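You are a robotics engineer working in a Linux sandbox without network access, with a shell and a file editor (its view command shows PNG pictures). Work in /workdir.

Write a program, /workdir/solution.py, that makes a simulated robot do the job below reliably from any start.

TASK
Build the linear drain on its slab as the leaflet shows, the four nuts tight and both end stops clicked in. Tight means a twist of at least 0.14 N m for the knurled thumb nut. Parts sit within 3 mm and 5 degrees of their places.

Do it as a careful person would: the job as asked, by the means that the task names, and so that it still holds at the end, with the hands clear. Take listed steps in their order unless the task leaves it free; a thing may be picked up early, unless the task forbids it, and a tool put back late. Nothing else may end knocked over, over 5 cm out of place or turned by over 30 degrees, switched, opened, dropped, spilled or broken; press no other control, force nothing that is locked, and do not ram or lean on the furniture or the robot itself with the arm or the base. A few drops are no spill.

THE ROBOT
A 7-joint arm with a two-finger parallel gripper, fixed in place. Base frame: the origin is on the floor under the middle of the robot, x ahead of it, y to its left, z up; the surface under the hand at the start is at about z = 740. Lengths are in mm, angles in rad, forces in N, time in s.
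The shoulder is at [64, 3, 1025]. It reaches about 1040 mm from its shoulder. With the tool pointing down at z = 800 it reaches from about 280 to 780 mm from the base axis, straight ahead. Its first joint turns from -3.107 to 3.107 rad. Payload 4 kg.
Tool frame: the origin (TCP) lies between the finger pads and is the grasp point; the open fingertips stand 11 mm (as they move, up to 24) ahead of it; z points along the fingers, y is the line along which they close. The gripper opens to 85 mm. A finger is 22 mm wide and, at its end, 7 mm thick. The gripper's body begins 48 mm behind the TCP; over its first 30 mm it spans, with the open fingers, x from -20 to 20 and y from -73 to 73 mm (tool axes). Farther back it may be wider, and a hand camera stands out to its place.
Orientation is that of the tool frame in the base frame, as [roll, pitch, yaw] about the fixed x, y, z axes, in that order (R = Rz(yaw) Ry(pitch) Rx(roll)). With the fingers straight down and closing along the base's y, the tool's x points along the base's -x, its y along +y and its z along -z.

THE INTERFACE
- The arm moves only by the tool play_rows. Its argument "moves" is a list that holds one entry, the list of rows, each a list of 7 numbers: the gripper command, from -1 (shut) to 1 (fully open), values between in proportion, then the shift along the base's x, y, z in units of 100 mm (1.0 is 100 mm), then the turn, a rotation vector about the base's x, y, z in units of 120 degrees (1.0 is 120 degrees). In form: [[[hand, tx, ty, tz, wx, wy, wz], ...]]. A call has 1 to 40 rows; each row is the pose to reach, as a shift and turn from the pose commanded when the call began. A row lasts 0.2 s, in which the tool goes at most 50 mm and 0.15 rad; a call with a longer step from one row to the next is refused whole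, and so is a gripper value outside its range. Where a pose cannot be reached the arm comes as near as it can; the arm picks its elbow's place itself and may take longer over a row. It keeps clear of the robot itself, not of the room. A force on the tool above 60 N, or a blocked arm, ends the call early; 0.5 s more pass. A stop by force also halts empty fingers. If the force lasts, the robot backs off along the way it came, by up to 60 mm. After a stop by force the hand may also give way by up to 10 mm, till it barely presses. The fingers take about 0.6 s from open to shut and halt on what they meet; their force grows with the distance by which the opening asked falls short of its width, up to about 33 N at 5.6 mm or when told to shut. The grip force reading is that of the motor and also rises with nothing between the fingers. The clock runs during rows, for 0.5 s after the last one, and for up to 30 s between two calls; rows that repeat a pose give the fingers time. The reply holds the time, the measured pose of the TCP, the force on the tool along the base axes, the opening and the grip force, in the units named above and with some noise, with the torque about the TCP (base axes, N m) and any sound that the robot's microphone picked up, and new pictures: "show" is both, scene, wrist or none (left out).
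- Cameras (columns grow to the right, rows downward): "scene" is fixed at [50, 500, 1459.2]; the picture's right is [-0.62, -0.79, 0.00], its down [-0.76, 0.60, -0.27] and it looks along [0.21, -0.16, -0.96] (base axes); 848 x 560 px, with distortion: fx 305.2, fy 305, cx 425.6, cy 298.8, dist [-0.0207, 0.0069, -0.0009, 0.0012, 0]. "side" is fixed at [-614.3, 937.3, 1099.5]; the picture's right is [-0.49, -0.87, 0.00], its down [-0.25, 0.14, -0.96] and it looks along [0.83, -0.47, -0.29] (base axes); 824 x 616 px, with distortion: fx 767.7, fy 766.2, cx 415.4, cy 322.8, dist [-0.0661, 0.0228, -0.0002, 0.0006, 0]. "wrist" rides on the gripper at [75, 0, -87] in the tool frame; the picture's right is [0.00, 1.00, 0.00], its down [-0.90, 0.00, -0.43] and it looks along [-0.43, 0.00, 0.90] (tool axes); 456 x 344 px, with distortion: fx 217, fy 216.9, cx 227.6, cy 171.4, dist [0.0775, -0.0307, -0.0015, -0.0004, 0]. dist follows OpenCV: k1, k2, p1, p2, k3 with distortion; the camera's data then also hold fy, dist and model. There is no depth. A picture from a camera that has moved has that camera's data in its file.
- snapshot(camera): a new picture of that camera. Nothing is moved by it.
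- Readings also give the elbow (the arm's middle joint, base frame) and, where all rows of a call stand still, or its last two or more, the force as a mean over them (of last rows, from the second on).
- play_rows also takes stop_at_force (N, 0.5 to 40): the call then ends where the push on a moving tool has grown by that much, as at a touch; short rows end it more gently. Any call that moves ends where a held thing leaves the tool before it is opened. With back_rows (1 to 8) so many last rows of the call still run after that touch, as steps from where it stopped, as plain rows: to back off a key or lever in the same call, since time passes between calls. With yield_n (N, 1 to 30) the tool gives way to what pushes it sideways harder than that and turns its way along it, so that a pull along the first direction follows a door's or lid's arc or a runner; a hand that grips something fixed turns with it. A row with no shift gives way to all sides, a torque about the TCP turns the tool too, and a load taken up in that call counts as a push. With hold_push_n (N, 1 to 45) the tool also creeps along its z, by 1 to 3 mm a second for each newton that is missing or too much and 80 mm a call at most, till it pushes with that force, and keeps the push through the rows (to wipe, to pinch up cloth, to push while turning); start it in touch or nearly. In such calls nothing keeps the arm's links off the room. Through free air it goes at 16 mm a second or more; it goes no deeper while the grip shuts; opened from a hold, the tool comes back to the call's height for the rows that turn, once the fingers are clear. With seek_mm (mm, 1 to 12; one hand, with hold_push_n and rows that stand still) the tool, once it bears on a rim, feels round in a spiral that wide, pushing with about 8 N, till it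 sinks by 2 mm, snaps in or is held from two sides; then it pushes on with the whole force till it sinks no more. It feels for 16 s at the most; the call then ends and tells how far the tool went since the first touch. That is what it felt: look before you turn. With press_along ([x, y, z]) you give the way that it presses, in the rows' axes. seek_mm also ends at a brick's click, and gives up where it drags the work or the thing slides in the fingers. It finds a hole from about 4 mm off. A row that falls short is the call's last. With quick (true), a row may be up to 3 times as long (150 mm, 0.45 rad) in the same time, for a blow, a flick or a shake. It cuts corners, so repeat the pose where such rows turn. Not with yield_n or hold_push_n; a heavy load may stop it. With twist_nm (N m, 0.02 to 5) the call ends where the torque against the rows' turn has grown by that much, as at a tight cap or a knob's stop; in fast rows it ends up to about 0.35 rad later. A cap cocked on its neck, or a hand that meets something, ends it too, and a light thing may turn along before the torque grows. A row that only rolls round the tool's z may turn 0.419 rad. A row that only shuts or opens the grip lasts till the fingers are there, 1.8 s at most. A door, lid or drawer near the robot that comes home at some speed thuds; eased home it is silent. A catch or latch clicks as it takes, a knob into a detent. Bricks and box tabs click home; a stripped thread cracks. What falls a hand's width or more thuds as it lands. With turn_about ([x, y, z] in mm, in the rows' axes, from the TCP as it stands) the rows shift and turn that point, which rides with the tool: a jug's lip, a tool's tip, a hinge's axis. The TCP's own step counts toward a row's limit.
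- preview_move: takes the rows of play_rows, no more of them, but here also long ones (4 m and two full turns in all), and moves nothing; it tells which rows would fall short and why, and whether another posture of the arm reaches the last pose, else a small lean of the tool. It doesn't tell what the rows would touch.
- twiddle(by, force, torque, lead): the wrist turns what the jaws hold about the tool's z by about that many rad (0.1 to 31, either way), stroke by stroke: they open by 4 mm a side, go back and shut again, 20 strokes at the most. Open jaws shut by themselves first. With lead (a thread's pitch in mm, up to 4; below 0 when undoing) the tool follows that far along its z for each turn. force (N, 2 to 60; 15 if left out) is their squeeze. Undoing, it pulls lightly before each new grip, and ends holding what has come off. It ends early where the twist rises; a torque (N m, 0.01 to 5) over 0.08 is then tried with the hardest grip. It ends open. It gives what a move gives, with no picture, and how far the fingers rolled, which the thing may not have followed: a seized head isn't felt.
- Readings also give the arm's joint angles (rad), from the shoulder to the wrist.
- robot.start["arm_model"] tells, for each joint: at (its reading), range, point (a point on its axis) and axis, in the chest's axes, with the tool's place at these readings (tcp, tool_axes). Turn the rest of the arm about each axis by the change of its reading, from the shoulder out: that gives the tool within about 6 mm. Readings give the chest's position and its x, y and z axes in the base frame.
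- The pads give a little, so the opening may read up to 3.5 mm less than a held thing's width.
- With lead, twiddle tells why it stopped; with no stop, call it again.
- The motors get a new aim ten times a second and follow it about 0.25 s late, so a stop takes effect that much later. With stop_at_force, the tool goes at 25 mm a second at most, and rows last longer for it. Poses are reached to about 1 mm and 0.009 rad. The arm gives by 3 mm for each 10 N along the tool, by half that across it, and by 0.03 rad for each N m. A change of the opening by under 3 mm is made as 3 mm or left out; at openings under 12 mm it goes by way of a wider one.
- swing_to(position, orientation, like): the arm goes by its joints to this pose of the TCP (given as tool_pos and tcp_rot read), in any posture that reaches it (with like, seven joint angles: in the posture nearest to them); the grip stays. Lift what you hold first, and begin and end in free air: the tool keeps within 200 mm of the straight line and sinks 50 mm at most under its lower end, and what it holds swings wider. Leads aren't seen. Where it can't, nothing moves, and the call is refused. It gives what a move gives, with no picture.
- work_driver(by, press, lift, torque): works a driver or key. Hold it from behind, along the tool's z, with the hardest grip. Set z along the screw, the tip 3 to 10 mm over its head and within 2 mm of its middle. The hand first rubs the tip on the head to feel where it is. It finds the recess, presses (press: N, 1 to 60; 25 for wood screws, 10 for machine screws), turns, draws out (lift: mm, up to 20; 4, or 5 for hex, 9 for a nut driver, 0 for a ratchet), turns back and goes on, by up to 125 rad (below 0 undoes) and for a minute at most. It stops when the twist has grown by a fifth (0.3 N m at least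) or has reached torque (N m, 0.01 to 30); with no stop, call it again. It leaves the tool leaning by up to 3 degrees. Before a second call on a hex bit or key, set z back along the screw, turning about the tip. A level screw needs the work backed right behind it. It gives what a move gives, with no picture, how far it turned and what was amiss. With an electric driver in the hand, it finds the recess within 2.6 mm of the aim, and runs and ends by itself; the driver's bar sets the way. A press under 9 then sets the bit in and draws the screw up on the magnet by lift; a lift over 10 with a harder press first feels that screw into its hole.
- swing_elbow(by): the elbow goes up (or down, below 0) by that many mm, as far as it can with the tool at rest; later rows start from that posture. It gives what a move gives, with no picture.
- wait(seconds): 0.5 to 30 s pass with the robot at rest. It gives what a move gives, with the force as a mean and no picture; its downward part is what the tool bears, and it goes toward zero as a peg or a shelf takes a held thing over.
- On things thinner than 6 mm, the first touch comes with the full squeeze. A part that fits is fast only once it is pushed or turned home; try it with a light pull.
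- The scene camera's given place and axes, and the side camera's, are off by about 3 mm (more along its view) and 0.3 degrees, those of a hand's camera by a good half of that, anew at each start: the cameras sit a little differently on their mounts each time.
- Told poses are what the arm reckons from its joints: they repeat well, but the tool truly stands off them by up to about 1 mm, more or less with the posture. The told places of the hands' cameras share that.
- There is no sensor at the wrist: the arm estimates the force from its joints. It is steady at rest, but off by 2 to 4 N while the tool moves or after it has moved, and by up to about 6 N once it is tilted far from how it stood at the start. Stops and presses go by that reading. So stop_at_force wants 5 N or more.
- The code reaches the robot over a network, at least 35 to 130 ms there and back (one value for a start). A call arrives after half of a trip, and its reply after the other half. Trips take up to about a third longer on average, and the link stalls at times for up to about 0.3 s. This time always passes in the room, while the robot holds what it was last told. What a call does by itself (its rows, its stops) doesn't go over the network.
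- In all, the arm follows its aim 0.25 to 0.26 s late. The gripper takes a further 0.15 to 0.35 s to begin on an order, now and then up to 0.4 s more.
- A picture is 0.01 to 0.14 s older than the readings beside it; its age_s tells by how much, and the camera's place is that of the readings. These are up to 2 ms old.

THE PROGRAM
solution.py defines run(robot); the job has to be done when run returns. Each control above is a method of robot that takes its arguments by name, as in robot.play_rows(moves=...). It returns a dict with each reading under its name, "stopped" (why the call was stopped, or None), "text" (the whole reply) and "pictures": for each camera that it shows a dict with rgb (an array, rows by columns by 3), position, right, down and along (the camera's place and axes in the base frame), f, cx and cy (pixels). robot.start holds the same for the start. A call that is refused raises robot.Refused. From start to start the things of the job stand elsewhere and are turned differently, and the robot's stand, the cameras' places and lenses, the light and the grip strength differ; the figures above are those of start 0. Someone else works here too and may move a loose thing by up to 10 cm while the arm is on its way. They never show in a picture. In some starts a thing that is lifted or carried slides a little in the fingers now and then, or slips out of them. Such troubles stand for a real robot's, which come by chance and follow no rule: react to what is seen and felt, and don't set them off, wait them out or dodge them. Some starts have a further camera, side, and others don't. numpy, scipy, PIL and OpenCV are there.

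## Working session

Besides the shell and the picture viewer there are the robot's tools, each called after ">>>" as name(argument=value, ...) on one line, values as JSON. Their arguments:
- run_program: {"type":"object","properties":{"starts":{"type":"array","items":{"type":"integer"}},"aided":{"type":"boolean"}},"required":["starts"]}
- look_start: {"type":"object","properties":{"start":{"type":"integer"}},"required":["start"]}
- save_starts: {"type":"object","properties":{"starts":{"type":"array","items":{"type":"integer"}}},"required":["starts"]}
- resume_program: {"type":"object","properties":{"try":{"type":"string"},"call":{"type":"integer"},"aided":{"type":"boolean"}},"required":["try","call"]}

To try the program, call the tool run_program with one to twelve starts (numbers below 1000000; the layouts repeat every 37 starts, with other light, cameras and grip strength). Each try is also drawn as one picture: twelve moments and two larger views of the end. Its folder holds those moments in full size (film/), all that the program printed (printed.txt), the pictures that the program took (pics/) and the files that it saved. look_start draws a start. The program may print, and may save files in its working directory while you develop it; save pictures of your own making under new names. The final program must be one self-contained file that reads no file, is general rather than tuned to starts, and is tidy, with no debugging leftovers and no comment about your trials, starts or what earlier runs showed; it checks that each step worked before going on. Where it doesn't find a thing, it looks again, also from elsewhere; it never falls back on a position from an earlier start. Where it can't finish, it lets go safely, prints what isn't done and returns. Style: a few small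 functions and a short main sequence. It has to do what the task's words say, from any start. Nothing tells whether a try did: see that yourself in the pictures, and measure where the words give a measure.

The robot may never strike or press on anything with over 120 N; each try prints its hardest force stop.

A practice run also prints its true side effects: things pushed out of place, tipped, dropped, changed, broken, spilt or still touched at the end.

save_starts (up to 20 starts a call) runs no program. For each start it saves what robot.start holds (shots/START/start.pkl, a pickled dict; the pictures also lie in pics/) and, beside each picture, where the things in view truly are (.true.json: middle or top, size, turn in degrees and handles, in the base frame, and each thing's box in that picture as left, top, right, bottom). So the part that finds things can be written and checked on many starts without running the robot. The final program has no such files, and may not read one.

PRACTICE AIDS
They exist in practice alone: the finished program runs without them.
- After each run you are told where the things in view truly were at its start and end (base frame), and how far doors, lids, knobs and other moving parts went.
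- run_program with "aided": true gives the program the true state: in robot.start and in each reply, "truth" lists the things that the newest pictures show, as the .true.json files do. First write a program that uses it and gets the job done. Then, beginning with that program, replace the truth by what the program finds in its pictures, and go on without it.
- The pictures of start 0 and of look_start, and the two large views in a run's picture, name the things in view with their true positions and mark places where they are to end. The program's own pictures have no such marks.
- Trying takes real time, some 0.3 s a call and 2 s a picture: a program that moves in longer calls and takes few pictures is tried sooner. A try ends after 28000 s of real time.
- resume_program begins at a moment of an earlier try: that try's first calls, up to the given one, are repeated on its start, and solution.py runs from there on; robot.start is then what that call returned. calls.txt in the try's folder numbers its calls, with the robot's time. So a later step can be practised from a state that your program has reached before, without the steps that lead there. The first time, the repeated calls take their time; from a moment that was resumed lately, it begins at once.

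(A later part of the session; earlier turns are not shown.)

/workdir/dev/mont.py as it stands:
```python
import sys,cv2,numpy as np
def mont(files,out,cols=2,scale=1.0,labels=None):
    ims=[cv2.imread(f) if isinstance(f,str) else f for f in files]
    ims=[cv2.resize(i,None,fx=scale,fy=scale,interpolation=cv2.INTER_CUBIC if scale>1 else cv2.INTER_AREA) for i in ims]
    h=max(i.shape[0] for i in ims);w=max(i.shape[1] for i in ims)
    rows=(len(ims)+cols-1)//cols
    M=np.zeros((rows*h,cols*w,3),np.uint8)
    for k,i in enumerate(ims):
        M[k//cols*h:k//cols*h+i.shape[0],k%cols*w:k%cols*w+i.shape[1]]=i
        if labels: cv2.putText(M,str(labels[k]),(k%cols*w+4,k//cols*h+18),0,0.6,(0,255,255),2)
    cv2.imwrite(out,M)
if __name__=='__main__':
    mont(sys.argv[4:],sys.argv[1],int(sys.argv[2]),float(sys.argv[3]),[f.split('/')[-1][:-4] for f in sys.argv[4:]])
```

```bash
cd /workdir; python3 - <<'E'
import pickle,json,numpy as np,glob
from collections import defaultdict
for i in range(37):
    T={}
    for f in glob.glob(f'shots/{i}/pics/*.true.json'):
        for t in json.load(open(f))['things']:
            T[(t['name'],tuple(t['centre']))]=t
    by=defaultdict(list)
    for (n,c),t in T.items(): by[n].append(t)
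    s=f'{i}: '
    for n in sorted(by):
        if n in('drain channel','tile carrier'):
            s+=f"{n.split()[-1]} {[int(x) for x in by[n][0]['centre']]} y{by[n][0]['yaw']:.0f} t{by[n][0]['tilt']}| "
        else:
            s+=f"{n.split()[-1]}:"+','.join(f"{t['centre'][2]:.0f}"+(f"/t{t['tilt']}" if t['tilt'] else '') for t in by[n])+' | '
    print(s)
E
```

```text
0: channel [-81, 747, 779] y43 t0| sieve:767 | sleeve:768,768,768,768 | nut:766,763/t90 | trap:765 | seal:763 | strip:758,758,758 | bridge:766,760/t17 | carrier [2, 659, 756] y43 t0| 
1: channel [56, 600, 779] y44 t0| sieve:767 | sleeve:756,768,768,756 | nut:766,766 | trap:765 | seal:763 | strip:758,758,758 | bridge:766,766 | carrier [191, 568, 756] y-140 t0| 
2: channel [-14, 751, 779] y44 t0| sieve:767 | sleeve:768,768,756,768 | nut:766,766 | trap:765 | seal:763 | strip:758,758,758 | bridge:766,766 | carrier [32, 638, 756] y-135 t0| 
3: channel [28, 728, 779] y44 t0| sieve:767 | sleeve:748/t90,768,748/t90,756 | nut:766,766 | trap:765 | seal:763 | strip:758,758,758 | bridge:766,766 | carrier [112, 641, 756] y44 t0| 
4: channel [124, 673, 779] y44 t0| sieve:759/t49 | sleeve:748/t90,768,768,756 | nut:766,766 | trap:765 | seal:763 | strip:758,758,758 | bridge:766,766 | carrier [207, 587, 756] y44 t0| 
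5: channel [59, 760, 779] y47 t0| sieve:767 | sleeve:748/t90,768,748/t90,768 | nut:766,766 | trap:759/t74 | seal:763 | strip:758,758,758 | bridge:748/t90,766 | carrier [147, 677, 756] y47 t0| 
6: channel [224, 753, 777] y-136 t4| sieve:767 | sleeve:768,748/t90,748/t90,756 | nut:766,766 | trap:765 | seal:763 | strip:758,758,758 | bridge:766,766 | carrier [251, 634, 756] y44 t0| 
7: channel [127, 676, 779] y45 t0| sieve:757/t70 | sleeve:768,748/t90,768,768 | nut:763/t90,766 | trap:765 | seal:763 | strip:758,758,757/t16 | bridge:766,766 | carrier [212, 591, 756] y45 t0| 
8: channel [41, 740, 779] y46 t0| sieve:767 | sleeve:768,768,768,756 | nut:766,766 | trap:765 | seal:763 | strip:758,758,758 | bridge:766,766 | carrier [127, 657, 756] y46 t0| 
9: channel [27, 797, 779] y44 t0| sieve:767 | sleeve:748/t90,748/t90,768,748/t90 | nut:766,766 | trap:765 | seal:763 | strip:758,758,758 | bridge:766,766 | carrier [110, 710, 756] y44 t0| 
10: channel [47, 732, 779] y45 t0| sieve:767 | sleeve:748/t90,748/t90,748/t90,748/t90 | nut:766,766 | trap:765 | seal:763 | strip:758,758,758 | bridge:766,766 | carrier [132, 648, 756] y45 t0| 
11: channel [99, 806, 779] y45 t0| sieve:767 | sleeve:768,768,768,756 | nut:766,766 | trap:765 | seal:763 | strip:758,758,758 | bridge:766,766 | carrier [184, 721, 756] y45 t0| 
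12: channel [29, 787, 779] y45 t0| sieve:767 | sleeve:748/t90,748/t90,768,748/t90 | nut:766,766 | trap:765 | seal:763 | strip:758,758,758 | bridge:748/t90,766 | carrier [114, 702, 756] y45 t0| 
13: channel [42, 804, 779] y48 t0| sieve:767 | sleeve:748/t90,768,768,768 | nut:763/t90,766 | trap:765 | seal:763 | strip:758,758,758 | bridge:766,766 | carrier [130, 723, 756] y48 t0| 
14: channel [123, 685, 779] y45 t0| sieve:767 | sleeve:768,768,748/t90,768 | nut:766,766 | trap:765 | seal:763 | strip:758,758,757/t15 | bridge:766,766 | carrier [208, 601, 756] y45 t0| 
15: channel [46, 678, 779] y45 t0| sieve:767 | sleeve:768,768,768,756 | nut:766,766 | trap:765 | seal:763 | strip:758,758,757/t16 | bridge:766,748/t90 | carrier [131, 594, 756] y45 t0| 
16: channel [125, 671, 779] y44 t0| sieve:767 | sleeve:748/t90,748/t90,768,768 | nut:763/t90,766 | trap:765 | seal:758/t20 | strip:758,758,758 | bridge:766,766 | carrier [209, 585, 756] y44 t0| 
17: channel [112, 802, 779] y46 t0| sieve:767 | sleeve:748/t90,768,756,768 | nut:766,766 | trap:765 | seal:763 | strip:758,758,758 | bridge:766,748/t90 | carrier [199, 719, 756] y46 t0| 
18: channel [138, 684, 779] y47 t0| sieve:767 | sleeve:748/t90,768,748/t90,768 | nut:766,766 | trap:765 | seal:763 | strip:758,758,758 | bridge:748/t90,766 | carrier [226, 603, 756] y47 t0| 
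19: channel [15, 637, 779] y45 t0| sieve:767 | sleeve:768,756,748/t90,756 | nut:766,766 | trap:765 | seal:763 | strip:758,758,758 | bridge:766,766 | carrier [100, 553, 756] y45 t0| 
20: channel [134, 771, 779] y45 t0| sieve:767 | sleeve:768,748/t90,748/t90,768 | nut:766,766 | trap:765 | seal:763 | strip:758,758,758 | bridge:748/t90,748/t90 | carrier [164, 631, 756] y53 t0| 
21: channel [99, 712, 779] y45 t0| sieve:767 | sleeve:768,768,768,748/t90 | nut:754/t180,766 | trap:765 | seal:763 | strip:758,758,758 | bridge:766,766 | carrier [184, 628, 756] y45 t0| 
22: channel [85, 709, 779] y46 t0| sieve:767 | sleeve:756,748/t90,768,768 | nut:766,766 | trap:765 | seal:763 | strip:758,758,758 | bridge:766,748/t90 | carrier [171, 625, 756] y46 t0| 
23: channel [77, 770, 779] y-139 t0| sieve:767 | sleeve:768,748/t90,768,748/t90 | nut:766,766 | trap:765 | seal:763 | strip:758,758,758 | bridge:766,760/t17 | carrier [141, 658, 756] y46 t0| 
24: channel [99, 735, 779] y45 t0| sieve:767 | sleeve:768,748/t90,768,768 | nut:766,763/t90 | trap:765 | seal:763 | strip:758,758,758 | bridge:766,766 | carrier [152, 607, 756] y-129 t0| 
25: channel [183, 730, 779] y47 t0| sieve:767 | sleeve:768,768,768,768 | nut:766,766 | trap:765 | seal:760/t24 | strip:758,758,758 | bridge:754,766 | carrier [270, 648, 756] y47 t0| 
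26: channel [23, 721, 779] y45 t0| sieve:767 | sleeve:748/t90,768,748/t90,768 | nut:766,766 | trap:765 | seal:763 | strip:758,758,758 | bridge:760/t17,766 | carrier [108, 637, 756] y45 t0| 
27: channel [134, 771, 779] y45 t0| sieve:767 | sleeve:756,756,768,756 | nut:766,766 | trap:765 | seal:763 | strip:758,758,758 | bridge:748/t90,766 | carrier [189, 633, 756] y-141 t0| 
28: channel [28, 735, 779] y45 t0| sieve:767 | sleeve:748/t90,768,768,748/t90 | nut:763/t90,766 | trap:765 | seal:763 | strip:758,758,758 | bridge:748/t90,748/t90 | carrier [113, 651, 756] y45 t0| 
29: channel [172, 693, 776] y48 t3| sieve:757/t70 | sleeve:748/t90,768,768,768 | nut:766,766 | trap:765 | seal:763 | strip:758,758,758 | bridge:766,748/t90 | carrier [238, 593, 756] y45 t0| 
30: channel [17, 718, 779] y45 t0| sieve:767 | sleeve:748/t90,748/t90,768,768 | nut:766,766 | trap:765 | seal:763 | strip:758,758,758 | bridge:766,766 | carrier [102, 634, 756] y45 t0| 
31: channel [154, 704, 779] y44 t0| sieve:767 | sleeve:768,756,756,748/t90 | nut:763/t90,766 | trap:765 | seal:763 | strip:758,758,758 | bridge:766,760/t17 | carrier [279, 665, 756] y39 t0| 
32: channel [10, 704, 779] y42 t0| sieve:767 | sleeve:748/t90,768,768,768 | nut:766,766 | trap:765 | seal:759/t22 | strip:758,758,758 | bridge:766,766 | carrier [91, 616, 756] y42 t0| 
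33: channel [63, 758, 779] y44 t0| sieve:767 | sleeve:748/t90,768,748/t90,768 | nut:766,766 | trap:765 | seal:763 | strip:758,758,758 | bridge:766,766 | carrier [147, 671, 756] y44 t0| 
34: channel [52, 809, 779] y46 t0| sieve:767 | sleeve:748/t90,748/t90,768,748/t90 | nut:766,766 | trap:765 | seal:758/t18 | strip:758,758,758 | bridge:766,766 | carrier [139, 726, 756] y46 t0| 
35: channel [19, 708, 779] y46 t0| sieve:757/t70 | sleeve:768,768,768,748/t90 | nut:766,766 | trap:765 | seal:763 | strip:758,758,758 | bridge:766,766 | carrier [105, 625, 756] y46 t0| 
36: channel [-7, 771, 779] y45 t0| sieve:767 | sleeve:748/t90,748/t90,768,768 | nut:754/t180,766 | trap:765 | seal:763 | strip:758,758,758 | bridge:760/t17,766 | carrier [78, 686, 756] y45 t0| 
```

```bash
cd /workdir; cat > dev/cam.py <<'E'
import numpy as np,cv2,json
def K(p): return np.array([[p['f'],0,p['cx']],[0,p['fy'],p['cy']],[0,0,1.]])
def Rc(p): return np.array([p['right'],p['down'],p['along']],float)
def ray(p,uv):
    n=cv2.undistortPoints(np.array(uv,float).reshape(-1,1,2),K(p),np.array(p['dist'],float)).reshape(-1,2)
    return np.c_[n,np.ones(len(n))]@Rc(p)
def onz(p,uv,z):
    d=ray(p,uv);o=np.array(p['position'])
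    return o+d*((z-o[2])/d[:,2])[:,None]
def proj(p,X):
    X=np.array(X,float).reshape(-1,3)
    c=(X-np.array(p['position']))@Rc(p).T
    return cv2.projectPoints(c,np.zeros(3),np.zeros(3),K(p),np.array(p['dist'],float))[0].reshape(-1,2)
def tri(ps,uvs):
    A=np.zeros((3,3));b=np.zeros(3)
    for p,uv in zip(ps,uvs):
        d=ray(p,uv)[0];d/=np.linalg.norm(d);M=np.eye(3)-np.outer(d,d);A+=M;b+=M@np.array(p['position'])
    return np.linalg.solve(A,b)
def load(f):
    p=json.load(open(f[:-4]+'.json'));p['rgb']=cv2.imread(f)[:,:,::-1].copy();return p
E
python3 - <<'E'
import sys; sys.path.insert(0,'dev')
from cam import *
s=load('shots/0/pics/000_scene.png');d=load('shots/0/pics/000_side.png')
print(tri([s,d],[(95,315),(66,175)]),tri([s,d],[(216,107),(261,153)]),tri([s,d],[(268,355),(177,388)]))
print(onz(s,[(268,355),(328,203)],742))
print(onz(s,[(379,341)],790),onz(s,[(325,415),(413,425),(430,278),(352,276)],760))
E
```

```text
[ 443.85592393  841.54700256 1006.1101183 ] [ 691.176669    501.94551245 1004.95735964] [326.25695561 751.82840956 741.64940451]
[[326.02870047 751.51615706 742.        ]
 [576.88649755 418.71807539 742.        ]]
[[182.81588558 525.62507151 790.        ]] [[131.11366959 713.22834848 760.        ]
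 [ -2.12621511 575.45620688 760.        ]
 [236.17851341 339.98853935 760.        ]
 [357.48705237 485.81626993 760.        ]]
```

```bash
cd /workdir; cat > solution.py <<'E'
import numpy as np, os, sys, pickle
from scipy.spatial.transform import Rotation as Rot

class Arm:
    def __init__(s, robot):
        s.r = robot; s.last = robot.start
        s.p = np.array(robot.start['tool_pos'], float)
        s.R = Rot.from_euler('xyz', robot.start['tcp_rot']); s.g = 1.0
    def go(s, p, R=None, g=None, step=40, **kw):
        R = s.R if R is None else R; g = s.g if g is None else g
        d = np.array(p, float) - s.p; w = (R * s.R.inv()).as_rotvec()
        n = int(max(1, np.ceil(np.linalg.norm(d) / step), np.ceil(np.linalg.norm(w) / 0.14)))
        rows = [[g, *(d * k / n / 100), *(w * k / n / np.radians(120))] for k in range(1, n + 1)]
        s.last = s.r.play_rows(moves=[[list(map(float, r)) for r in rows]], **kw)
        s.p = np.array(p, float); s.R = R; s.g = g
        print(np.round(s.p), s.last['text'].replace('\n', ' | '))
        return s.last

def frame(z, xh):
    z = np.array(z, float); z /= np.linalg.norm(z); x = xh - z * (z @ xh); x /= np.linalg.norm(x)
    return Rot.from_matrix(np.c_[x, np.cross(z, x), z])

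def run(robot):
    print(os.getcwd(), sys.version, dir(robot), os.path.exists('/workdir/dev/cam.py'))
    a = Arm(robot)
    TL, TR, BL = np.array([444, 842, 1006.]), np.array([691, 502, 1005.]), np.array([326, 752, 742.])
    u = TR - TL; v = BL - TL
    n = np.cross(u, v); n /= np.linalg.norm(n)   # into the leaflet
    vv = v / np.linalg.norm(v)
    # camera along n, picture's down along vv
    z = 0.9 * n - 0.43 * vv; x = -0.43 * n - 0.9 * vv
    R = frame(z, x)
    a.go([400, 350, 1050], frame([0, 0, -1], np.array([-.8, -.6, 0])))
    def look(fu, fv, dist):
        c = TL + fu * u + fv * v - n * dist
        a.go(c - R.apply([75, 0, -87]), R, show='wrist')
    look(.5, .55, 290)
    for fv, us in ((.33, (.12, .31, .5, .69, .88)), (.6, (.88, .69, .5, .31, .12))):
        for fu in us: look(fu, fv, 150)
    for fu in (.15, .48, .82): look(fu, .82, 170)
    look(.5, .55, 290)
E
```

```text
(no output)
```

>>> run_program(starts=[0], aided=true)

```text
start 0: the program ran to its end; ended at 26 s after 16 calls; force stops 0; side effects: none; picture: runs/004_start0/film.png
truly, at the start (base frame, mm): outlet seal middle [312.0, 330.0, 763.0], turned 62.0 degrees; height sleeve middle [231.0, 237.0, 768.0], turned 31.0 degrees; height sleeve middle [282.0, 209.0, 768.0], turned -45.0 degrees; height sleeve middle [305.0, 170.0, 768.0], turned -62.0 degrees; height sleeve middle [368.0, 113.0, 768.0], turned 87.0 degrees; drain channel middle [-81.0, 747.0, 779.0], turned 43.0 degrees; support bridge middle [451.0, 298.0, 766.0], turned -45.0 degrees; support bridge middle [520.0, 234.0, 760.0], turned 90.0 degrees; odour trap middle [382.0, 269.0, 765.0], turned -45.0 degrees; hair sieve middle [435.0, 216.0, 767.0], turned -45.0 degrees; tile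 carrier middle [2.0, 659.0, 756.0], turned 43.0 degrees; stone strip middle [435.0, 428.0, 758.0], turned 45.0 degrees; stone strip middle [488.0, 375.0, 758.0], turned 45.0 degrees; stone strip middle [549.0, 299.0, 758.0], turned -38.0 degrees; knurled thumb nut middle [276.0, 282.0, 766.0], turned -45.0 degrees; knurled thumb nut middle [334.0, 236.0, 763.0], turned 11.0 degrees
truly, at the end (base frame, mm): outlet seal middle [312.0, 330.0, 763.0], turned 62.0 degrees; height sleeve middle [231.0, 237.0, 768.0], turned 31.0 degrees; height sleeve middle [282.0, 209.0, 768.0], turned -45.0 degrees; height sleeve middle [305.0, 170.0, 768.0], turned -62.0 degrees; height sleeve middle [368.0, 113.0, 768.0], turned 87.0 degrees; drain channel middle [-81.0, 747.0, 779.0], turned 43.0 degrees; support bridge middle [451.0, 298.0, 766.0], turned -45.0 degrees; support bridge middle [520.0, 234.0, 760.0], turned 90.0 degrees; odour trap middle [382.0, 269.0, 765.0], turned -45.0 degrees; hair sieve middle [435.0, 216.0, 767.0], turned -45.0 degrees; tile carrier middle [2.0, 659.0, 756.0], turned 43.0 degrees; stone strip middle [435.0, 428.0, 758.0], turned 45.0 degrees; stone strip middle [488.0, 375.0, 758.0], turned 45.0 degrees; stone strip middle [549.0, 299.0, 758.0], turned -38.0 degrees; knurled thumb nut middle [276.0, 282.0, 766.0], turned -45.0 degrees; knurled thumb nut middle [334.0, 236.0, 763.0], turned 11.0 degrees
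.319] | wrist_force: [-1.3, 1.6, 2.5] | wrist_torque: [-0.41, 0.24, -0.09] | width: 85.2 | gripper_force: 0.0 | joint angles: [3.032, -1.915, 1.73, 2.466, 0.045, -1.243, 2.285] | elbow: [457.0, -31.0, 888.9] | joints allow a turn about the tool's z of: [5.76, -1.047] | chest position: [-0.1, 0.1, 1024.8] | chest axes: [[1.0, 0.0, 0.0], [0.0, 1.0, 0.0], [0.0, 0.0, 1.0]]
[331. 678. 792.] time: 19.9 | tool_pos: [337.5, 439.4, 847.6] | tcp_rot: [2.037, -1.072, 2.323] | wrist_force: [-1.1, 2.3, 1.7] | wrist_torque: [-0.39, 0.24, -0.05] | width: 85.2 | gripper_force: 0.2 | joint angles: [3.018, -1.859, 2.021, 2.529, 0.307, -1.311, 2.075] | elbow: [464.2, -36.0, 909.9] | out of reach, approached as far as the arm can: row 2 (row 2: joint 4 at its end (1 is at the shoulder); short by 22.0 mm and 0.0 rad) | joints allow a turn about the tool's z of: [5.585, -1.047] | chest position: [-0.1, 0.1, 1024.8] | chest axes: [[1.0, 0.0, 0.0], [0.0, 1.0, 0.0], [0.0, 0.0, 1.0]]
[412. 566. 792.] time: 21.9 | tool_pos: [419.3, 326.7, 847.4] | tcp_rot: [2.039, -1.072, 2.322] | wrist_force: [-1.2, 1.9, 1.6] | wrist_torque: [-0.42, 0.17, -0.1] | width: 85.2 | gripper_force: 0.0 | joint angles: [2.695, -1.405, 2.44, 2.468, 0.824, -0.986, 1.393] | elbow: [441.1, -163.9, 1097.7] | joints allow a turn about the tool's z of: [5.934, -1.92] | chest position: [-0.1, 0.1, 1024.8] | chest axes: [[1.0, 0.0, 0.0], [0.0, 1.0, 0.0], [0.0, 0.0, 1.0]]
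[496. 450. 791.] time: 23.3 | tool_pos: [503.7, 211.8, 847.0] | tcp_rot: [2.04, -1.072, 2.32] | wrist_force: [-2.0, 1.9, 1.7] | wrist_torque: [-0.3, 0.19, -0.27] | width: 85.2 | gripper_force: 0.1 | joint angles: [2.231, -1.421, 2.244, 2.213, 1.45, -0.436, 0.808] | elbow: [326.9, -319.0, 1092.1] | joints allow a turn about the tool's z of: [6.283, -2.269] | chest position: [-0.1, 0.1, 1024.8] | chest axes: [[1.0, 0.0, 0.0], [0.0, 1.0, 0.0], [0.0, 0.0, 1.0]]
[365. 522. 922.] time: 26.2 | tool_pos: [422.8, 255.7, 927.1] | tcp_rot: [2.045, -1.072, 2.316] | wrist_force: [-1.1, 1.7, 1.2] | wrist_torque: [-0.17, 0.12, -0.19] | width: 85.2 | gripper_force: 0.0 | joint angles: [2.714, -0.904, 2.819, 2.531, 1.255, -1.171, 0.785] | elbow: [367.0, -121.1, 1287.0] | out of reach, approached as far as the arm can: row 4 (row 4: joint 4 at its end (1 is at the shoulder); short by 37.0 mm and 0.0 rad) | joints allow a turn about the tool's z of: [3.84, -2.269] | chest position: [-0.1, 0.1, 1024.8] | chest axes: [[1.0, 0.0, 0.0], [0.0, 1.0, 0.0], [0.0, 0.0, 1.0]]
```

```bash
cd /workdir; ls runs/004_start0 runs/004_start0/pics; cut -c1-700 runs/004_start0/printed.txt | head -12; cat runs/004_start0/calls.txt | cut -c1-300; python3 dev/mont.py dev/m1.png 4 1 runs/004_start0/pics/*wrist.png
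```

```text
runs/004_start0:
calls.txt
film
film.png
pics
printed.txt
solution.py

runs/004_start0/pics:
000_scene.json
000_scene.png
000_side.json
000_side.png
000_wrist.json
000_wrist.png
002_wrist.json
002_wrist.png
004_wrist.json
004_wrist.png
005_wrist.json
005_wrist.png
006_wrist.json
006_wrist.png
007_wrist.json
007_wrist.png
009_wrist.json
009_wrist.png
010_wrist.json
010_wrist.png
011_wrist.json
011_wrist.png
012_wrist.json
012_wrist.png
013_wrist.json
013_wrist.png
015_wrist.json
015_wrist.png
016_wrist.json
016_wrist.png
017_wrist.json
017_wrist.png
018_wrist.json
018_wrist.png
020_wrist.json
020_wrist.png
/workdir/runs/004_start0 3.13.15 (main, Aug  5 2026, 12:25:43) [GCC 15.3.0] ['Refused', '__class__', '__delattr__', '__dict__', '__dir__', '__doc__', '__eq__', '__firstlineno__', '__format__', '__ge__', '__getattr__', '__getattribute__', '__getstate__', '__gt__', '__hash__', '__init__', '__init_subclass__', '__le__', '__lt__', '__module__', '__ne__', '__new__', '__reduce__', '__reduce_ex__', '__repr__', '__setattr__', '__sizeof__', '__static_attributes__', '__str__', '__subclasshook__', '__weakref__', '_answer', '_n', 'start'] True
[ 400.  350. 1050.] time: 2.2 | tool_pos: [407.0, 298.4, 1050.9] | tcp_rot: [3.135, 0.003, -2.597] | wrist_force: [-0.9, 1.1, 1.0] | wrist_torque: [-0.05, 0.04, 0.07] | width: 85.2 | gripper_force: 0.0 | joint angles: [3.061, -0.782, 1.587, 1.428, 0.784, 1.653, 2.309] | elbow: [352.1, -11.9, 1327.9] | out of reach, approached as far as the arm can: row 8 (row 8: joint 1 at its end (1 is at the shoulder); short by 15.0 mm and 0.017 rad) | joints allow a turn about the tool's z of: [5.411, -0.698] | chest position: [-0.1, 0.1, 1024.8] | chest axes: [[1.0, 0.0001, 0.0], [-0.0001, 1.0, 0.0], [0.0, 0.0, 1.0]]
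[365. 522. 922.] time: 6.7 | tool_pos: [382.3, 425.8, 955.1] | tcp_rot: [2.04, -1.072, 2.32] | wrist_force: [-2.0, 1.9, 1.1] | wrist_torque: [-0.32, -0.1, -0.3] | width: 85.2 | gripper_force: 0.0 | joint angles: [3.06, -1.045, 2.215, 2.529, 0.316, -1.143, 1.251] | elbow: [420.9, -13.9, 1239.9] | out of reach, approached as far as the arm can: row 18 (row 18: joint 1, 4 at its end (1 is at the shoulder); short by 9.0 mm and 0.14 rad) | joints allow a turn about the tool's z of: [4.363, -1.745] | chest position: [-0.1, 0.1, 1024.8] | chest axes: [[1.0, 0.0, 0.0], [0.0, 1.0, 0.0], [0.0, 0.0, 1.0]]
[395. 742. 912.] time: 8.3 | tool_pos: [391.8, 491.4, 952.5] | tcp_rot: [2.04, -1.07, 2.318] | wrist_force: [-2.4, 2.1, 2.7] | wrist_torque: [-0.52, 0.13, -0.26] | width: 85.2 | gripper_force: 0.0 | joint angles: [3.06, -1.62, 1.609, 2.374, -0.183, -1.14, 2.138] | elbow: [479.9, -23.0, 1010.1] | out of reach, approached as far as the arm can: row 2 (row 2: joint 1 at its end (1 is at the shoulder); short by 8.0 mm and 0.0 rad) | joints allow a turn about the tool's z of: [5.236, -1.047] | chest position: [-0.1, 0.1, 1024.8] | chest axes: [[1.0, 0.0, 0.0], [0.0, 1.0, 0.0], [0.0, 0.0, 1.0]]
[442. 678. 911.] time: 9.3 | tool_pos: [438.0, 426.3, 951.7] | tcp_rot: [2.037, -1.072, 2.321] | wrist_force: [-0.9, 2.7, 1.7] | wrist_torque: [-0.3, 0.11, -0.27] | width: 85.2 | gripper_force: 0.0 | joint angles: [2.791, -1.609, 1.627, 2.382, -0.208, -0.885, 2.192] | elbow: [459.1, -132.9, 1014.9] | joints allow a turn about the tool's z of: [6.109, -2.094] | chest position: [-0.1, 0.1, 1024.8] | chest axes: [[1.0, 0.0, 0.0], [0.0, 1.0, 0.0], [0.0, 0.0, 1.0]]
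[489. 613. 911.] time: 10.2 | tool_pos: [485.0, 361.9, 952.0] | tcp_rot: [2.038, -1.072, 2.321] | wrist_force: [-0.8, 1.9, 2.2] | wrist_torque: [-0.37, 0.18, -0.15] | width: 85.2 | gripper_force: 0.1 | joint angles: [2.545, -1.571, 1.655, 2.321, -0.253, -0.574, 2.253] | elbow: [415.0, -226.9, 1031.0] | joints allow a turn about the tool's z of: [6.283, -2.443] | chest position: [-0.1, 0.1, 1024.8] | chest axes: [[1.0, 0.0, 0.0], [0.0, 1.0, 0.0], [0.0, 0.0, 1.0]]
[536. 549. 911.] time: 11.9 | tool_pos: [531.3, 299.2, 951.6] | tcp_rot: [2.038, -1.07, 2.32] | wrist_force: [-2.4, 2.9, 1.1] | wrist_torque: [-0.29, 0.07, -0.37] | width: 85.2 | gripper_force: 0.0 | joint angles: [2.358, -1.504, 1.709, 2.208, -0.262, -0.26, 2.269] | elbow: [366.1, -287.1, 1058.9] | joints allow a turn about the tool's z of: [6.283, -2.618] | chest position: [-0.1, 0.1, 1024.8] | chest axes: [[1.0, 0.0, 0.0], [0.0, 1.0, 0.0], [0.0, 0.0, 1.0]]
[583. 484. 911.] time: 12.9 | tool_pos: [578.6, 233.6, 950.9] | tcp_rot: [2.04, -1.071, 2.321] | wrist_force: [-1.7, 1.3, 3.6] | wrist_torque: [-0.64, 0.19, -0.28] | width: 85.2 | gripper_force: 0.1 | joint angles: [2.232, -1.447, 1.766, 2.044, -0.246, 0.049, 2.258] | elbow: [326.0, -321.0, 1083.0] | joints allow a turn about the tool's z of: [6.283, -2.443] | chest position: [-0.1, 0.1, 1024.8] | chest axes: [[1.0, 0.0, 0.0], [0.0, 1.0, 0.0], [0.0, 0.0, 1.0]]
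[551. 460. 840.] time: 14.8 | tool_pos: [547.4, 209.0, 880.0] | tcp_rot: [2.04, -1.07, 2.32] | wrist_force: [-0.8, 2.6, 2.8] | wrist_torque: [-0.48, 0.43, -0.22] | width: 85.2 | gripper_force: 0.0 | joint angles: [2.14, -1.616, 1.866, 2.108, -0.115, 0.033, 2.34] | elbow: [297.8, -346.8, 1012.1] | joints allow a turn about the tool's z of: [6.283, -2.269] | chest position: [-0.1, 0.1, 1024.8] | chest axes: [[1.0, 0.0, 0.0], [0.0, 1.0, 0.0], [0.0, 0.0, 1.0]]
[504. 524. 840.] time: 15.7 | tool_pos: [500.3, 273.7, 880.2] | tcp_rot: [2.04, -1.072, 2.318] | wrist_force: [-0.7, 1.9, 1.4] | wrist_torque: [-0.34, 0.21, -0.17] | width: 85.2 | gripper_force: 0.1 | joint angles: [2.258, -1.709, 1.829, 2.281, -0.164, -0.286, 2.421] | elbow: [334.8, -313.9, 972.9] | joints allow a turn about the tool's z of: [6.283, -2.443] | chest position: [-0.1, 0.1, 1024.8] | chest axes: [[1.0, 0.0, 0.0], [0.0, 1.0, 0.0], [0.0, 0.0, 1.0]]
[457. 589. 840.] time: 16.7 | tool_pos: [453.5, 337.5, 880.4] | tcp_rot: [2.041, -1.07, 2.318] | wrist_force: [-0.2, 1.1, 2.8] | wrist_torque: [-0.25, 0.33, 0.05] | width: 85.2 | gripper_force: 0.0 | joint angles: [2.454, -1.817, 1.787, 2.407, -0.117, -0.627, 2.414] | elbow: [385.0, -250.1, 927.9] | joints allow a turn about the tool's z of: [6.109, -2.269] | chest position: [-0.1, 0.1, 1024.8] | chest axes: [[1.0, 0.0, 0.0], [0.0, 1.0, 0.0], [0.0, 0.0, 1.0]]
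[410. 654. 840.] time: 17.6 | tool_pos: [406.3, 402.1, 881.0] | tcp_rot: [2.039, -1.072, 2.318] | wrist_force: [-1.7, 2.0, 1.1] | wrist_torque: [-0.27, 0.04, -0.13] | width: 85.2 | gripper_force: 0.0 | joint angles: [2.724, -1.906, 1.745, 2.475, -0.042, -0.965, 2.381] | elbow: [430.0, -149.8, 892.1] | joints allow a turn about the tool's z of: [5.76, -1.745] | chest position: [-0.1, 0.1, 1024.8] | chest axes: [[1.0, 0.0, 0.0], [0.0, 1.0, 0.0], [0.0, 0.0, 1.0]]
1 2.2 s play_rows
2 6.7 s play_rows
3 8.3 s play_rows
4 9.3 s play_rows
5 10.2 s play_rows
6 11.9 s play_rows
7 12.9 s play_rows
8 14.8 s play_rows
9 15.7 s play_rows
10 16.7 s play_rows
11 17.6 s play_rows
12 18.6 s play_rows
13 19.9 s play_rows
14 21.9 s play_rows
15 23.3 s play_rows
16 26.2 s play_rows
```

View /workdir/dev/m1.png

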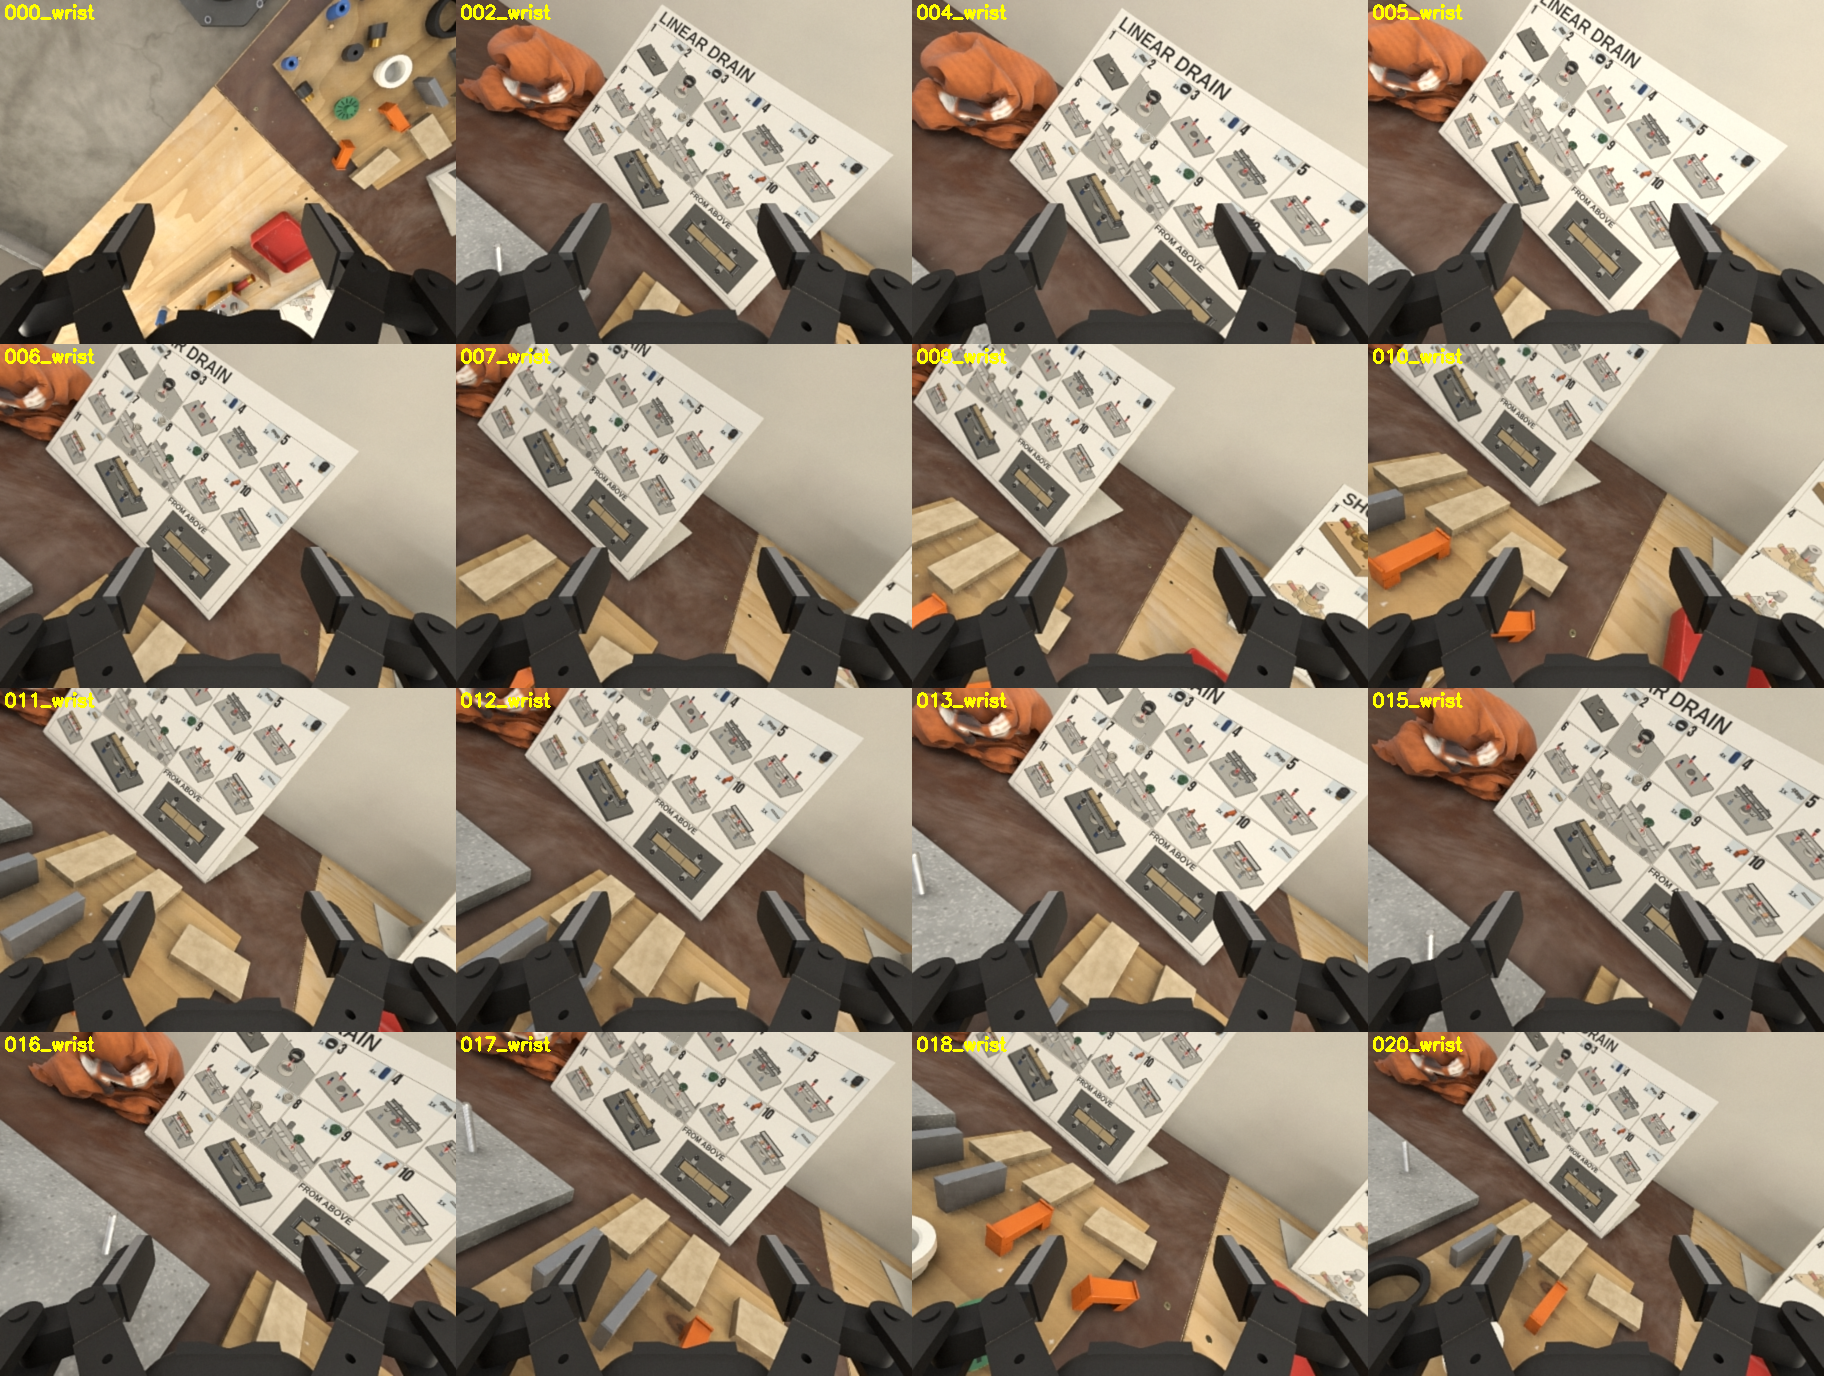

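```bash
cd /workdir; cat > dev/kin.py <<'E'
import numpy as np
from scipy.spatial.transform import Rotation as Rot
class Kin:
    def __init__(s,start):
        m=start['arm_model'];A=np.array(start['chest axes']).T;c=np.array(start['chest position'])
        s.at=np.array(m['at']);s.lim=np.array(m['range'])
        s.pt=np.array(m['point'])@A.T+c;s.ax=np.array(m['axis'])@A.T;s.ax/=np.linalg.norm(s.ax,axis=1)[:,None]
        s.tcp=A@np.array(m['tcp'])+c;s.R=A@np.array(m['tool_axes']).T
    def fk(s,q):
        R=np.eye(3);t=np.zeros(3);P=[];Z=[]
        for p,a,d in zip(s.pt,s.ax,np.array(q)-s.at):
            P.append(R@p+t);Z.append(R@a)
            Q=Rot.from_rotvec(a*d).as_matrix();t=t+R@(p-Q@p);R=R@Q
        return R@s.tcp+t,R@s.R,np.array(P),np.array(Z)
    def ik(s,p,R,q0,pull=0.0):
        q=np.array(q0,float)
        for i in range(80):
            t,M,P,Z=s.fk(q)
            e=np.r_[(p-t)/300,Rot.from_matrix(R@M.T).as_rotvec()]
            if np.abs(e).max()<2e-4: break
            J=np.r_[np.cross(Z,t-P).T/300,Z.T]
            dq=J.T@np.linalg.solve(J@J.T+1e-3*np.eye(6),e)
            q=np.clip(q+dq*min(1,.4/np.abs(dq).max()),s.lim[:,0],s.lim[:,1])
        return q,np.abs(e).max()
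E
python3 - <<'E'
import sys,pickle; sys.path.insert(0,'dev')
from kin import *
np.set_printoptions(precision=3,suppress=True)
k=Kin(pickle.load(open('shots/0/start.pkl','rb')))
for i in (1,2,3):
    d=pickle.load(open(f'shots/{i}/start.pkl','rb'));t,R,P,Z=k.fk(d['joint angles']);print(t,d['tool_pos'],Rot.from_matrix(R).as_euler('xyz'))
t,R,P,Z=k.fk([0]*7);print(t,R,P,Z)
t,R,P,Z=k.fk([0,.5,0,1.6,0,np.pi-2.1,0]);print(t,R,P,Z)
for i in range(37):
    d=pickle.load(open(f'shots/{i}/start.pkl','rb'));print(i,d['joint angles'],np.array(d['arm_model']['point'][0]),list(d['pictures']),d['pictures']['scene']['position'],d['pictures']['scene']['f'])
E
```

```text
[ 479.579 -183.537 1025.262] [480.1, -183.5, 1025.8] [-3.141 -0.     3.141]
[502.347  -2.401 992.998] [502.1, -2.4, 993.3] [3.141 0.002 3.14 ]
[ 199.342  414.56  1001.574] [199.1, 414.7, 1001.8] [-3.141  0.     3.14 ]
[  59.838    1.296 2069.29 ] [[-1.  0. -0.]
 [-0. -1. -0.]
 [-0. -0.  1.]] [[  59.9      0.1    896.4  ]
 [  59.897   -5.32  1024.8  ]
 [  59.884  -11.598 1235.21 ]
 [  59.936   -5.227 1445.497]
 [  59.862    1.136 1653.931]
 [  59.91     1.31  1759.79 ]
 [  59.859    1.397 1927.19 ]] [[ 0.  0.  1.]
 [-0.  1.  0.]
 [ 0. -0. -1.]
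 [ 0.  1.  0.]
 [-0.  0. -1.]
 [-0.  1.  0.]
 [ 0.  0. -1.]]
[533.01    1.324 925.83 ] [[ 1. -0.  0.]
 [-0. -1. -0.]
 [ 0.  0. -1.]] [[  59.9      0.1    896.4  ]
 [  59.897   -5.32  1024.8  ]
 [ 160.762  -11.597 1209.458]
 [ 261.624   -5.225 1393.977]
 [ 441.584    1.137 1288.814]
 [ 532.938    1.311 1235.33 ]
 [ 532.988    1.412 1067.93 ]] [[ 0.     0.     1.   ]
 [-0.     1.     0.   ]
 [-0.479 -0.    -0.878]
 [ 0.     1.     0.   ]
 [-0.863  0.     0.505]
 [ 0.     1.    -0.   ]
 [-0.     0.     1.   ]]
0 [2.225, -0.752, 1.388, 1.644, 0.74, 1.642, 2.3] [  60.     0.  -128.4] ['scene', 'wrist', 'side'] [  50.   500.  1459.2] 305.2
1 [0.045, 0.421, 0.696, 1.475, -0.272, 1.344, -2.473] [  60.     0.  -128.4] ['scene', 'wrist', 'side'] [  50.   500.  1299.7] 305.2
2 [0.806, 0.689, 1.426, 1.613, -0.688, 1.445, -2.463] [  60.     0.  -128.4] ['scene', 'wrist', 'side'] [ 220.   650.  1459.2] 305.2
3 [1.216, 0.347, -0.038, 1.58, 0.014, 1.215, 1.883] [  60.     0.  -128.4] ['scene', 'wrist', 'side'] [ 400.   650.  1297.2] 398.7
4 [2.213, -0.822, 1.484, 1.552, 0.82, 1.648, 2.454] [  60.     0.  -128.4] ['scene', 'wrist', 'side'] [ 220.   650.  1459.1] 305.2
5 [-0.525, 0.447, -1.232, 1.44, 0.421, 1.546, 2.457] [  60.     0.  -128.4] ['scene', 'wrist', 'side'] [  50.   650.  1459.7] 311.3
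6 [0.777, 0.286, -0.049, 1.607, 0.016, 1.248, 2.311] [  60.     0.  -128.4] ['scene', 'wrist', 'side'] [ 220.  -500.  1297.2] 404.4
7 [1.134, 0.332, -0.075, 1.564, 0.026, 1.246, 1.93] [  60.     0.  -128.4] ['scene', 'wrist', 'side'] [ 400.  -650.  1299.1] 453.9
8 [0.801, 0.414, -0.12, 1.456, 0.051, 1.274, 2.215] [  60.     0.  -128.4] ['scene', 'wrist', 'side'] [ 400.   650.  1459.1] 456.3
9 [-0.007, 0.569, -0.688, 1.424, 0.365, 1.278, 2.433] [  60.     0.  -128.4] ['scene', 'wrist', 'side'] [  50.   500.  1459.2] 305.2
10 [-0.81, 0.822, -1.707, 1.588, 0.817, 1.656, 2.272] [  60.     0.  -128.4] ['scene', 'wrist', 'side'] [ 400.  -650.  1297.3] 449.0
11 [0.237, 0.527, 0.763, 1.454, -0.368, 1.307, -2.59] [  60.     0.  -128.4] ['scene', 'wrist', 'side'] [ 220.   650.  1459.2] 305.2
12 [0.367, 0.513, 0.698, 1.466, -0.337, 1.285, -2.777] [  60.     0.  -128.4] ['scene', 'wrist', 'side'] [ 400.   650.  1457.3] 305.2
13 [0.112, 0.295, -0.569, 1.424, 0.157, 1.466, 2.464] [  60.     0.  -128.4] ['scene', 'wrist', 'side'] [ 400.  -500.  1459.1] 412.8
14 [-0.674, 0.419, -1.302, 1.604, 0.407, 1.431, 2.478] [  60.     0.  -128.4] ['scene', 'wrist', 'side'] [  50.   650.  1299.7] 305.2
15 [0.574, 0.278, -0.188, 1.585, 0.054, 1.285, 2.372] [  60.     0.  -128.4] ['scene', 'wrist', 'side'] [ 400.   650.  1459.2] 305.2
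16 [0.03, 0.26, -0.513, 1.449, 0.126, 1.466, 2.599] [  60.     0.  -128.4] ['scene', 'wrist', 'side'] [  50.   500.  1459.7] 329.1
17 [0.986, 0.286, -0.04, 1.501, 0.012, 1.354, 2.115] [  60.     0.  -128.4] ['scene', 'wrist', 'side'] [ 400.  -500.  1459.7] 370.4
18 [-0.682, 0.501, -1.131, 1.567, 0.459, 1.37, 2.646] [  60.     0.  -128.4] ['scene', 'wrist', 'side'] [ 400.  -650.  1459.1] 342.4
19 [-0.63, 0.681, -1.089, 1.401, 0.6, 1.414, 2.686] [  60.     0.  -128.4] ['scene', 'wrist', 'side'] [  50.   650.  1459.6] 305.2
20 [0.771, 0.29, -0.12, 1.655, 0.037, 1.201, 2.241] [  60.     0.  -128.4] ['scene', 'wrist', 'side'] [  50.   650.  1299.1] 342.3
21 [1.037, 0.417, 0.122, 1.391, -0.051, 1.333, 2.227] [  60.     0.  -128.4] ['scene', 'wrist', 'side'] [ 400.   650.  1459.1] 307.6
22 [-0.531, 0.431, -1.201, 1.449, 0.403, 1.531, 2.491] [  60.     0.  -128.4] ['scene', 'wrist', 'side'] [  50.   500.  1459.2] 351.1
23 [-0.38, 0.328, -0.97, 1.468, 0.271, 1.485, 2.553] [  60.     0.  -128.4] ['scene', 'wrist', 'side'] [ 400.   650.  1459.1] 332.5
24 [1.264, 0.311, 0.019, 1.445, -0.005, 1.386, 1.895] [  60.     0.  -128.4] ['scene', 'wrist', 'side'] [ 400.   650.  1459.7] 467.3
25 [1.047, 0.29, -0.087, 1.414, 0.023, 1.44, 2.005] [  60.     0.  -128.4] ['scene', 'wrist', 'side'] [ 400.   650.  1299.2] 305.2
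26 [-0.108, 0.447, -0.747, 1.522, 0.312, 1.292, 2.466] [  60.     0.  -128.4] ['scene', 'wrist', 'side'] [ 220.   650.  1459.1] 385.4
27 [0.14, 0.538, 0.771, 1.461, -0.38, 1.299, -2.482] [  60.     0.  -128.4] ['scene', 'wrist', 'side'] [ 220.   500.  1457.3] 305.2
28 [-0.538, 0.443, -1.117, 1.593, 0.405, 1.361, 2.515] [  60.     0.  -128.4] ['scene', 'wrist', 'side'] [  50.   500.  1459.6] 347.4
29 [0.202, 0.239, 0.513, 1.599, -0.12, 1.335, -2.817] [  60.     0.  -128.4] ['scene', 'wrist', 'side'] [  50.   500.  1297.3] 305.2
30 [0.876, 0.353, -0.042, 1.595, 0.017, 1.192, 2.22] [  60.     0.  -128.4] ['scene', 'wrist', 'side'] [ 400.  -500.  1299.1] 465.1
31 [0.747, 0.253, -0.12, 1.667, 0.031, 1.223, 2.269] [  60.     0.  -128.4] ['scene', 'wrist', 'side'] [ 400.   650.  1299.1] 314.3
32 [2.117, -0.761, 1.389, 1.559, 0.754, 1.703, 2.47] [  60.     0.  -128.4] ['scene', 'wrist', 'side'] [ 400.  -650.  1299.7] 406.0
33 [1.026, 0.29, -0.035, 1.485, 0.01, 1.367, 2.08] [  60.     0.  -128.4] ['scene', 'wrist', 'side'] [ 400.  -650.  1299.2] 359.1
34 [1.192, 0.328, 0.003, 1.398, -0.002, 1.417, 1.951] [  60.     0.  -128.4] ['scene', 'wrist', 'side'] [ 400.  -500.  1297.7] 465.3
35 [0.45, 0.288, -0.215, 1.377, 0.061, 1.484, 2.48] [  60.     0.  -128.4] ['scene', 'wrist', 'side'] [  50.   500.  1457.8] 305.2
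36 [0.024, 0.431, -0.637, 1.379, 0.255, 1.415, 2.484] [  60.     0.  -128.4] ['scene', 'wrist', 'side'] [  50.   500.  1457.3] 306.7
```

```bash
cd /workdir; cat > dev/x.py <<'E'
import numpy as np, sys
from scipy.spatial.transform import Rotation as Rot
from kin import Kin
np.set_printoptions(precision=2,suppress=True,linewidth=200)
def frame(z, xh):
    z = np.array(z, float); z /= np.linalg.norm(z); xh=np.array(xh,float); x = xh - z * (z @ xh); x /= np.linalg.norm(x)
    return np.c_[x, np.cross(z, x), z]
def down(deg): return frame([0,0,-1],[np.cos(np.radians(deg)),np.sin(np.radians(deg)),0])
class Arm:
    def __init__(s, robot, model=None):
        s.r = robot; s.take(robot.start); s.g = 1.0
        s.k = Kin(model or robot.start)
    def take(s, r, tag=''):
        s.last = r; s.p = np.array(r['tool_pos'], float); s.R = Rot.from_euler('xyz', r['tcp_rot']).as_matrix()
        t=[l for l in r['text'].split('\n') if not l.startswith(('chest','elbow','joints allow'))]
        print(tag, ' | '.join(t), r['stopped'] or '')
        return r
    def go(s, p, R=None, g=None, step=40, hold=0, **kw):
        R = s.R if R is None else R; g = s.g if g is None else g
        d = np.array(p, float) - s.p; w = Rot.from_matrix(R @ s.R.T).as_rotvec()
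        n = int(max(1, np.ceil(np.linalg.norm(d) / step), np.ceil(np.linalg.norm(w) / 0.14)))
        rows = [[g, *(d * k / n / 100), *(w * k / n / np.radians(120))] for k in list(range(1, n + 1))+[n]*hold]
        s.g = g
        return s.take(s.r.play_rows(moves=[[list(map(float, r)) for r in rows]], **kw), f'go {np.array(p,float)}')
    def swing(s, p, R):
        p=np.array(p,float)
        az = np.arctan2(p[1], p[0]-60); yaw=np.arctan2(R[1,0]+R[1,2]*.5,R[0,0]+R[0,2]*.5)
        q,e = s.k.ik(p, R, [az,.5,0,1.5,0,1.1,(az-yaw+np.pi)%(2*np.pi)-np.pi]); print(q,e)
        return s.take(s.r.swing_to(position=list(map(float,p)), orientation=list(map(float,Rot.from_matrix(R).as_euler('xyz'))), like=list(map(float,q))),'swing')
E
cat > solution.py <<'E'
import sys; sys.path.insert(0,'/workdir/dev')
from x import *
def run(robot):
    a = Arm(robot)
    TL, TR, BL = np.array([444, 842, 1006.]), np.array([691, 502, 1005.]), np.array([326, 752, 742.])
    u = TR - TL; v = BL - TL
    n = np.cross(u, v); n /= np.linalg.norm(n)   # into the leaflet
    vv = v / np.linalg.norm(v)
    z = 0.9 * n - 0.43 * vv; x = -0.43 * n - 0.9 * vv
    R = frame(z, x)
    a.swing([330, 400, 1050], down(45))
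    def look(fu, fv, dist):
        c = TL + fu * u + fv * v - n * dist
        a.go(c - R@[75, 0, -87], R, show='wrist')
    look(.5, .55, 290)
    for fv, us in ((.3, (.12, .31, .5, .69, .88)), (.58, (.88, .69, .5, .31, .12))):
        for fu in us: look(fu, fv, 135)
    for fu in (.15, .48, .82): look(fu, .8, 150)
    look(.5, .55, 290)
E
```

```text
(no output)
```

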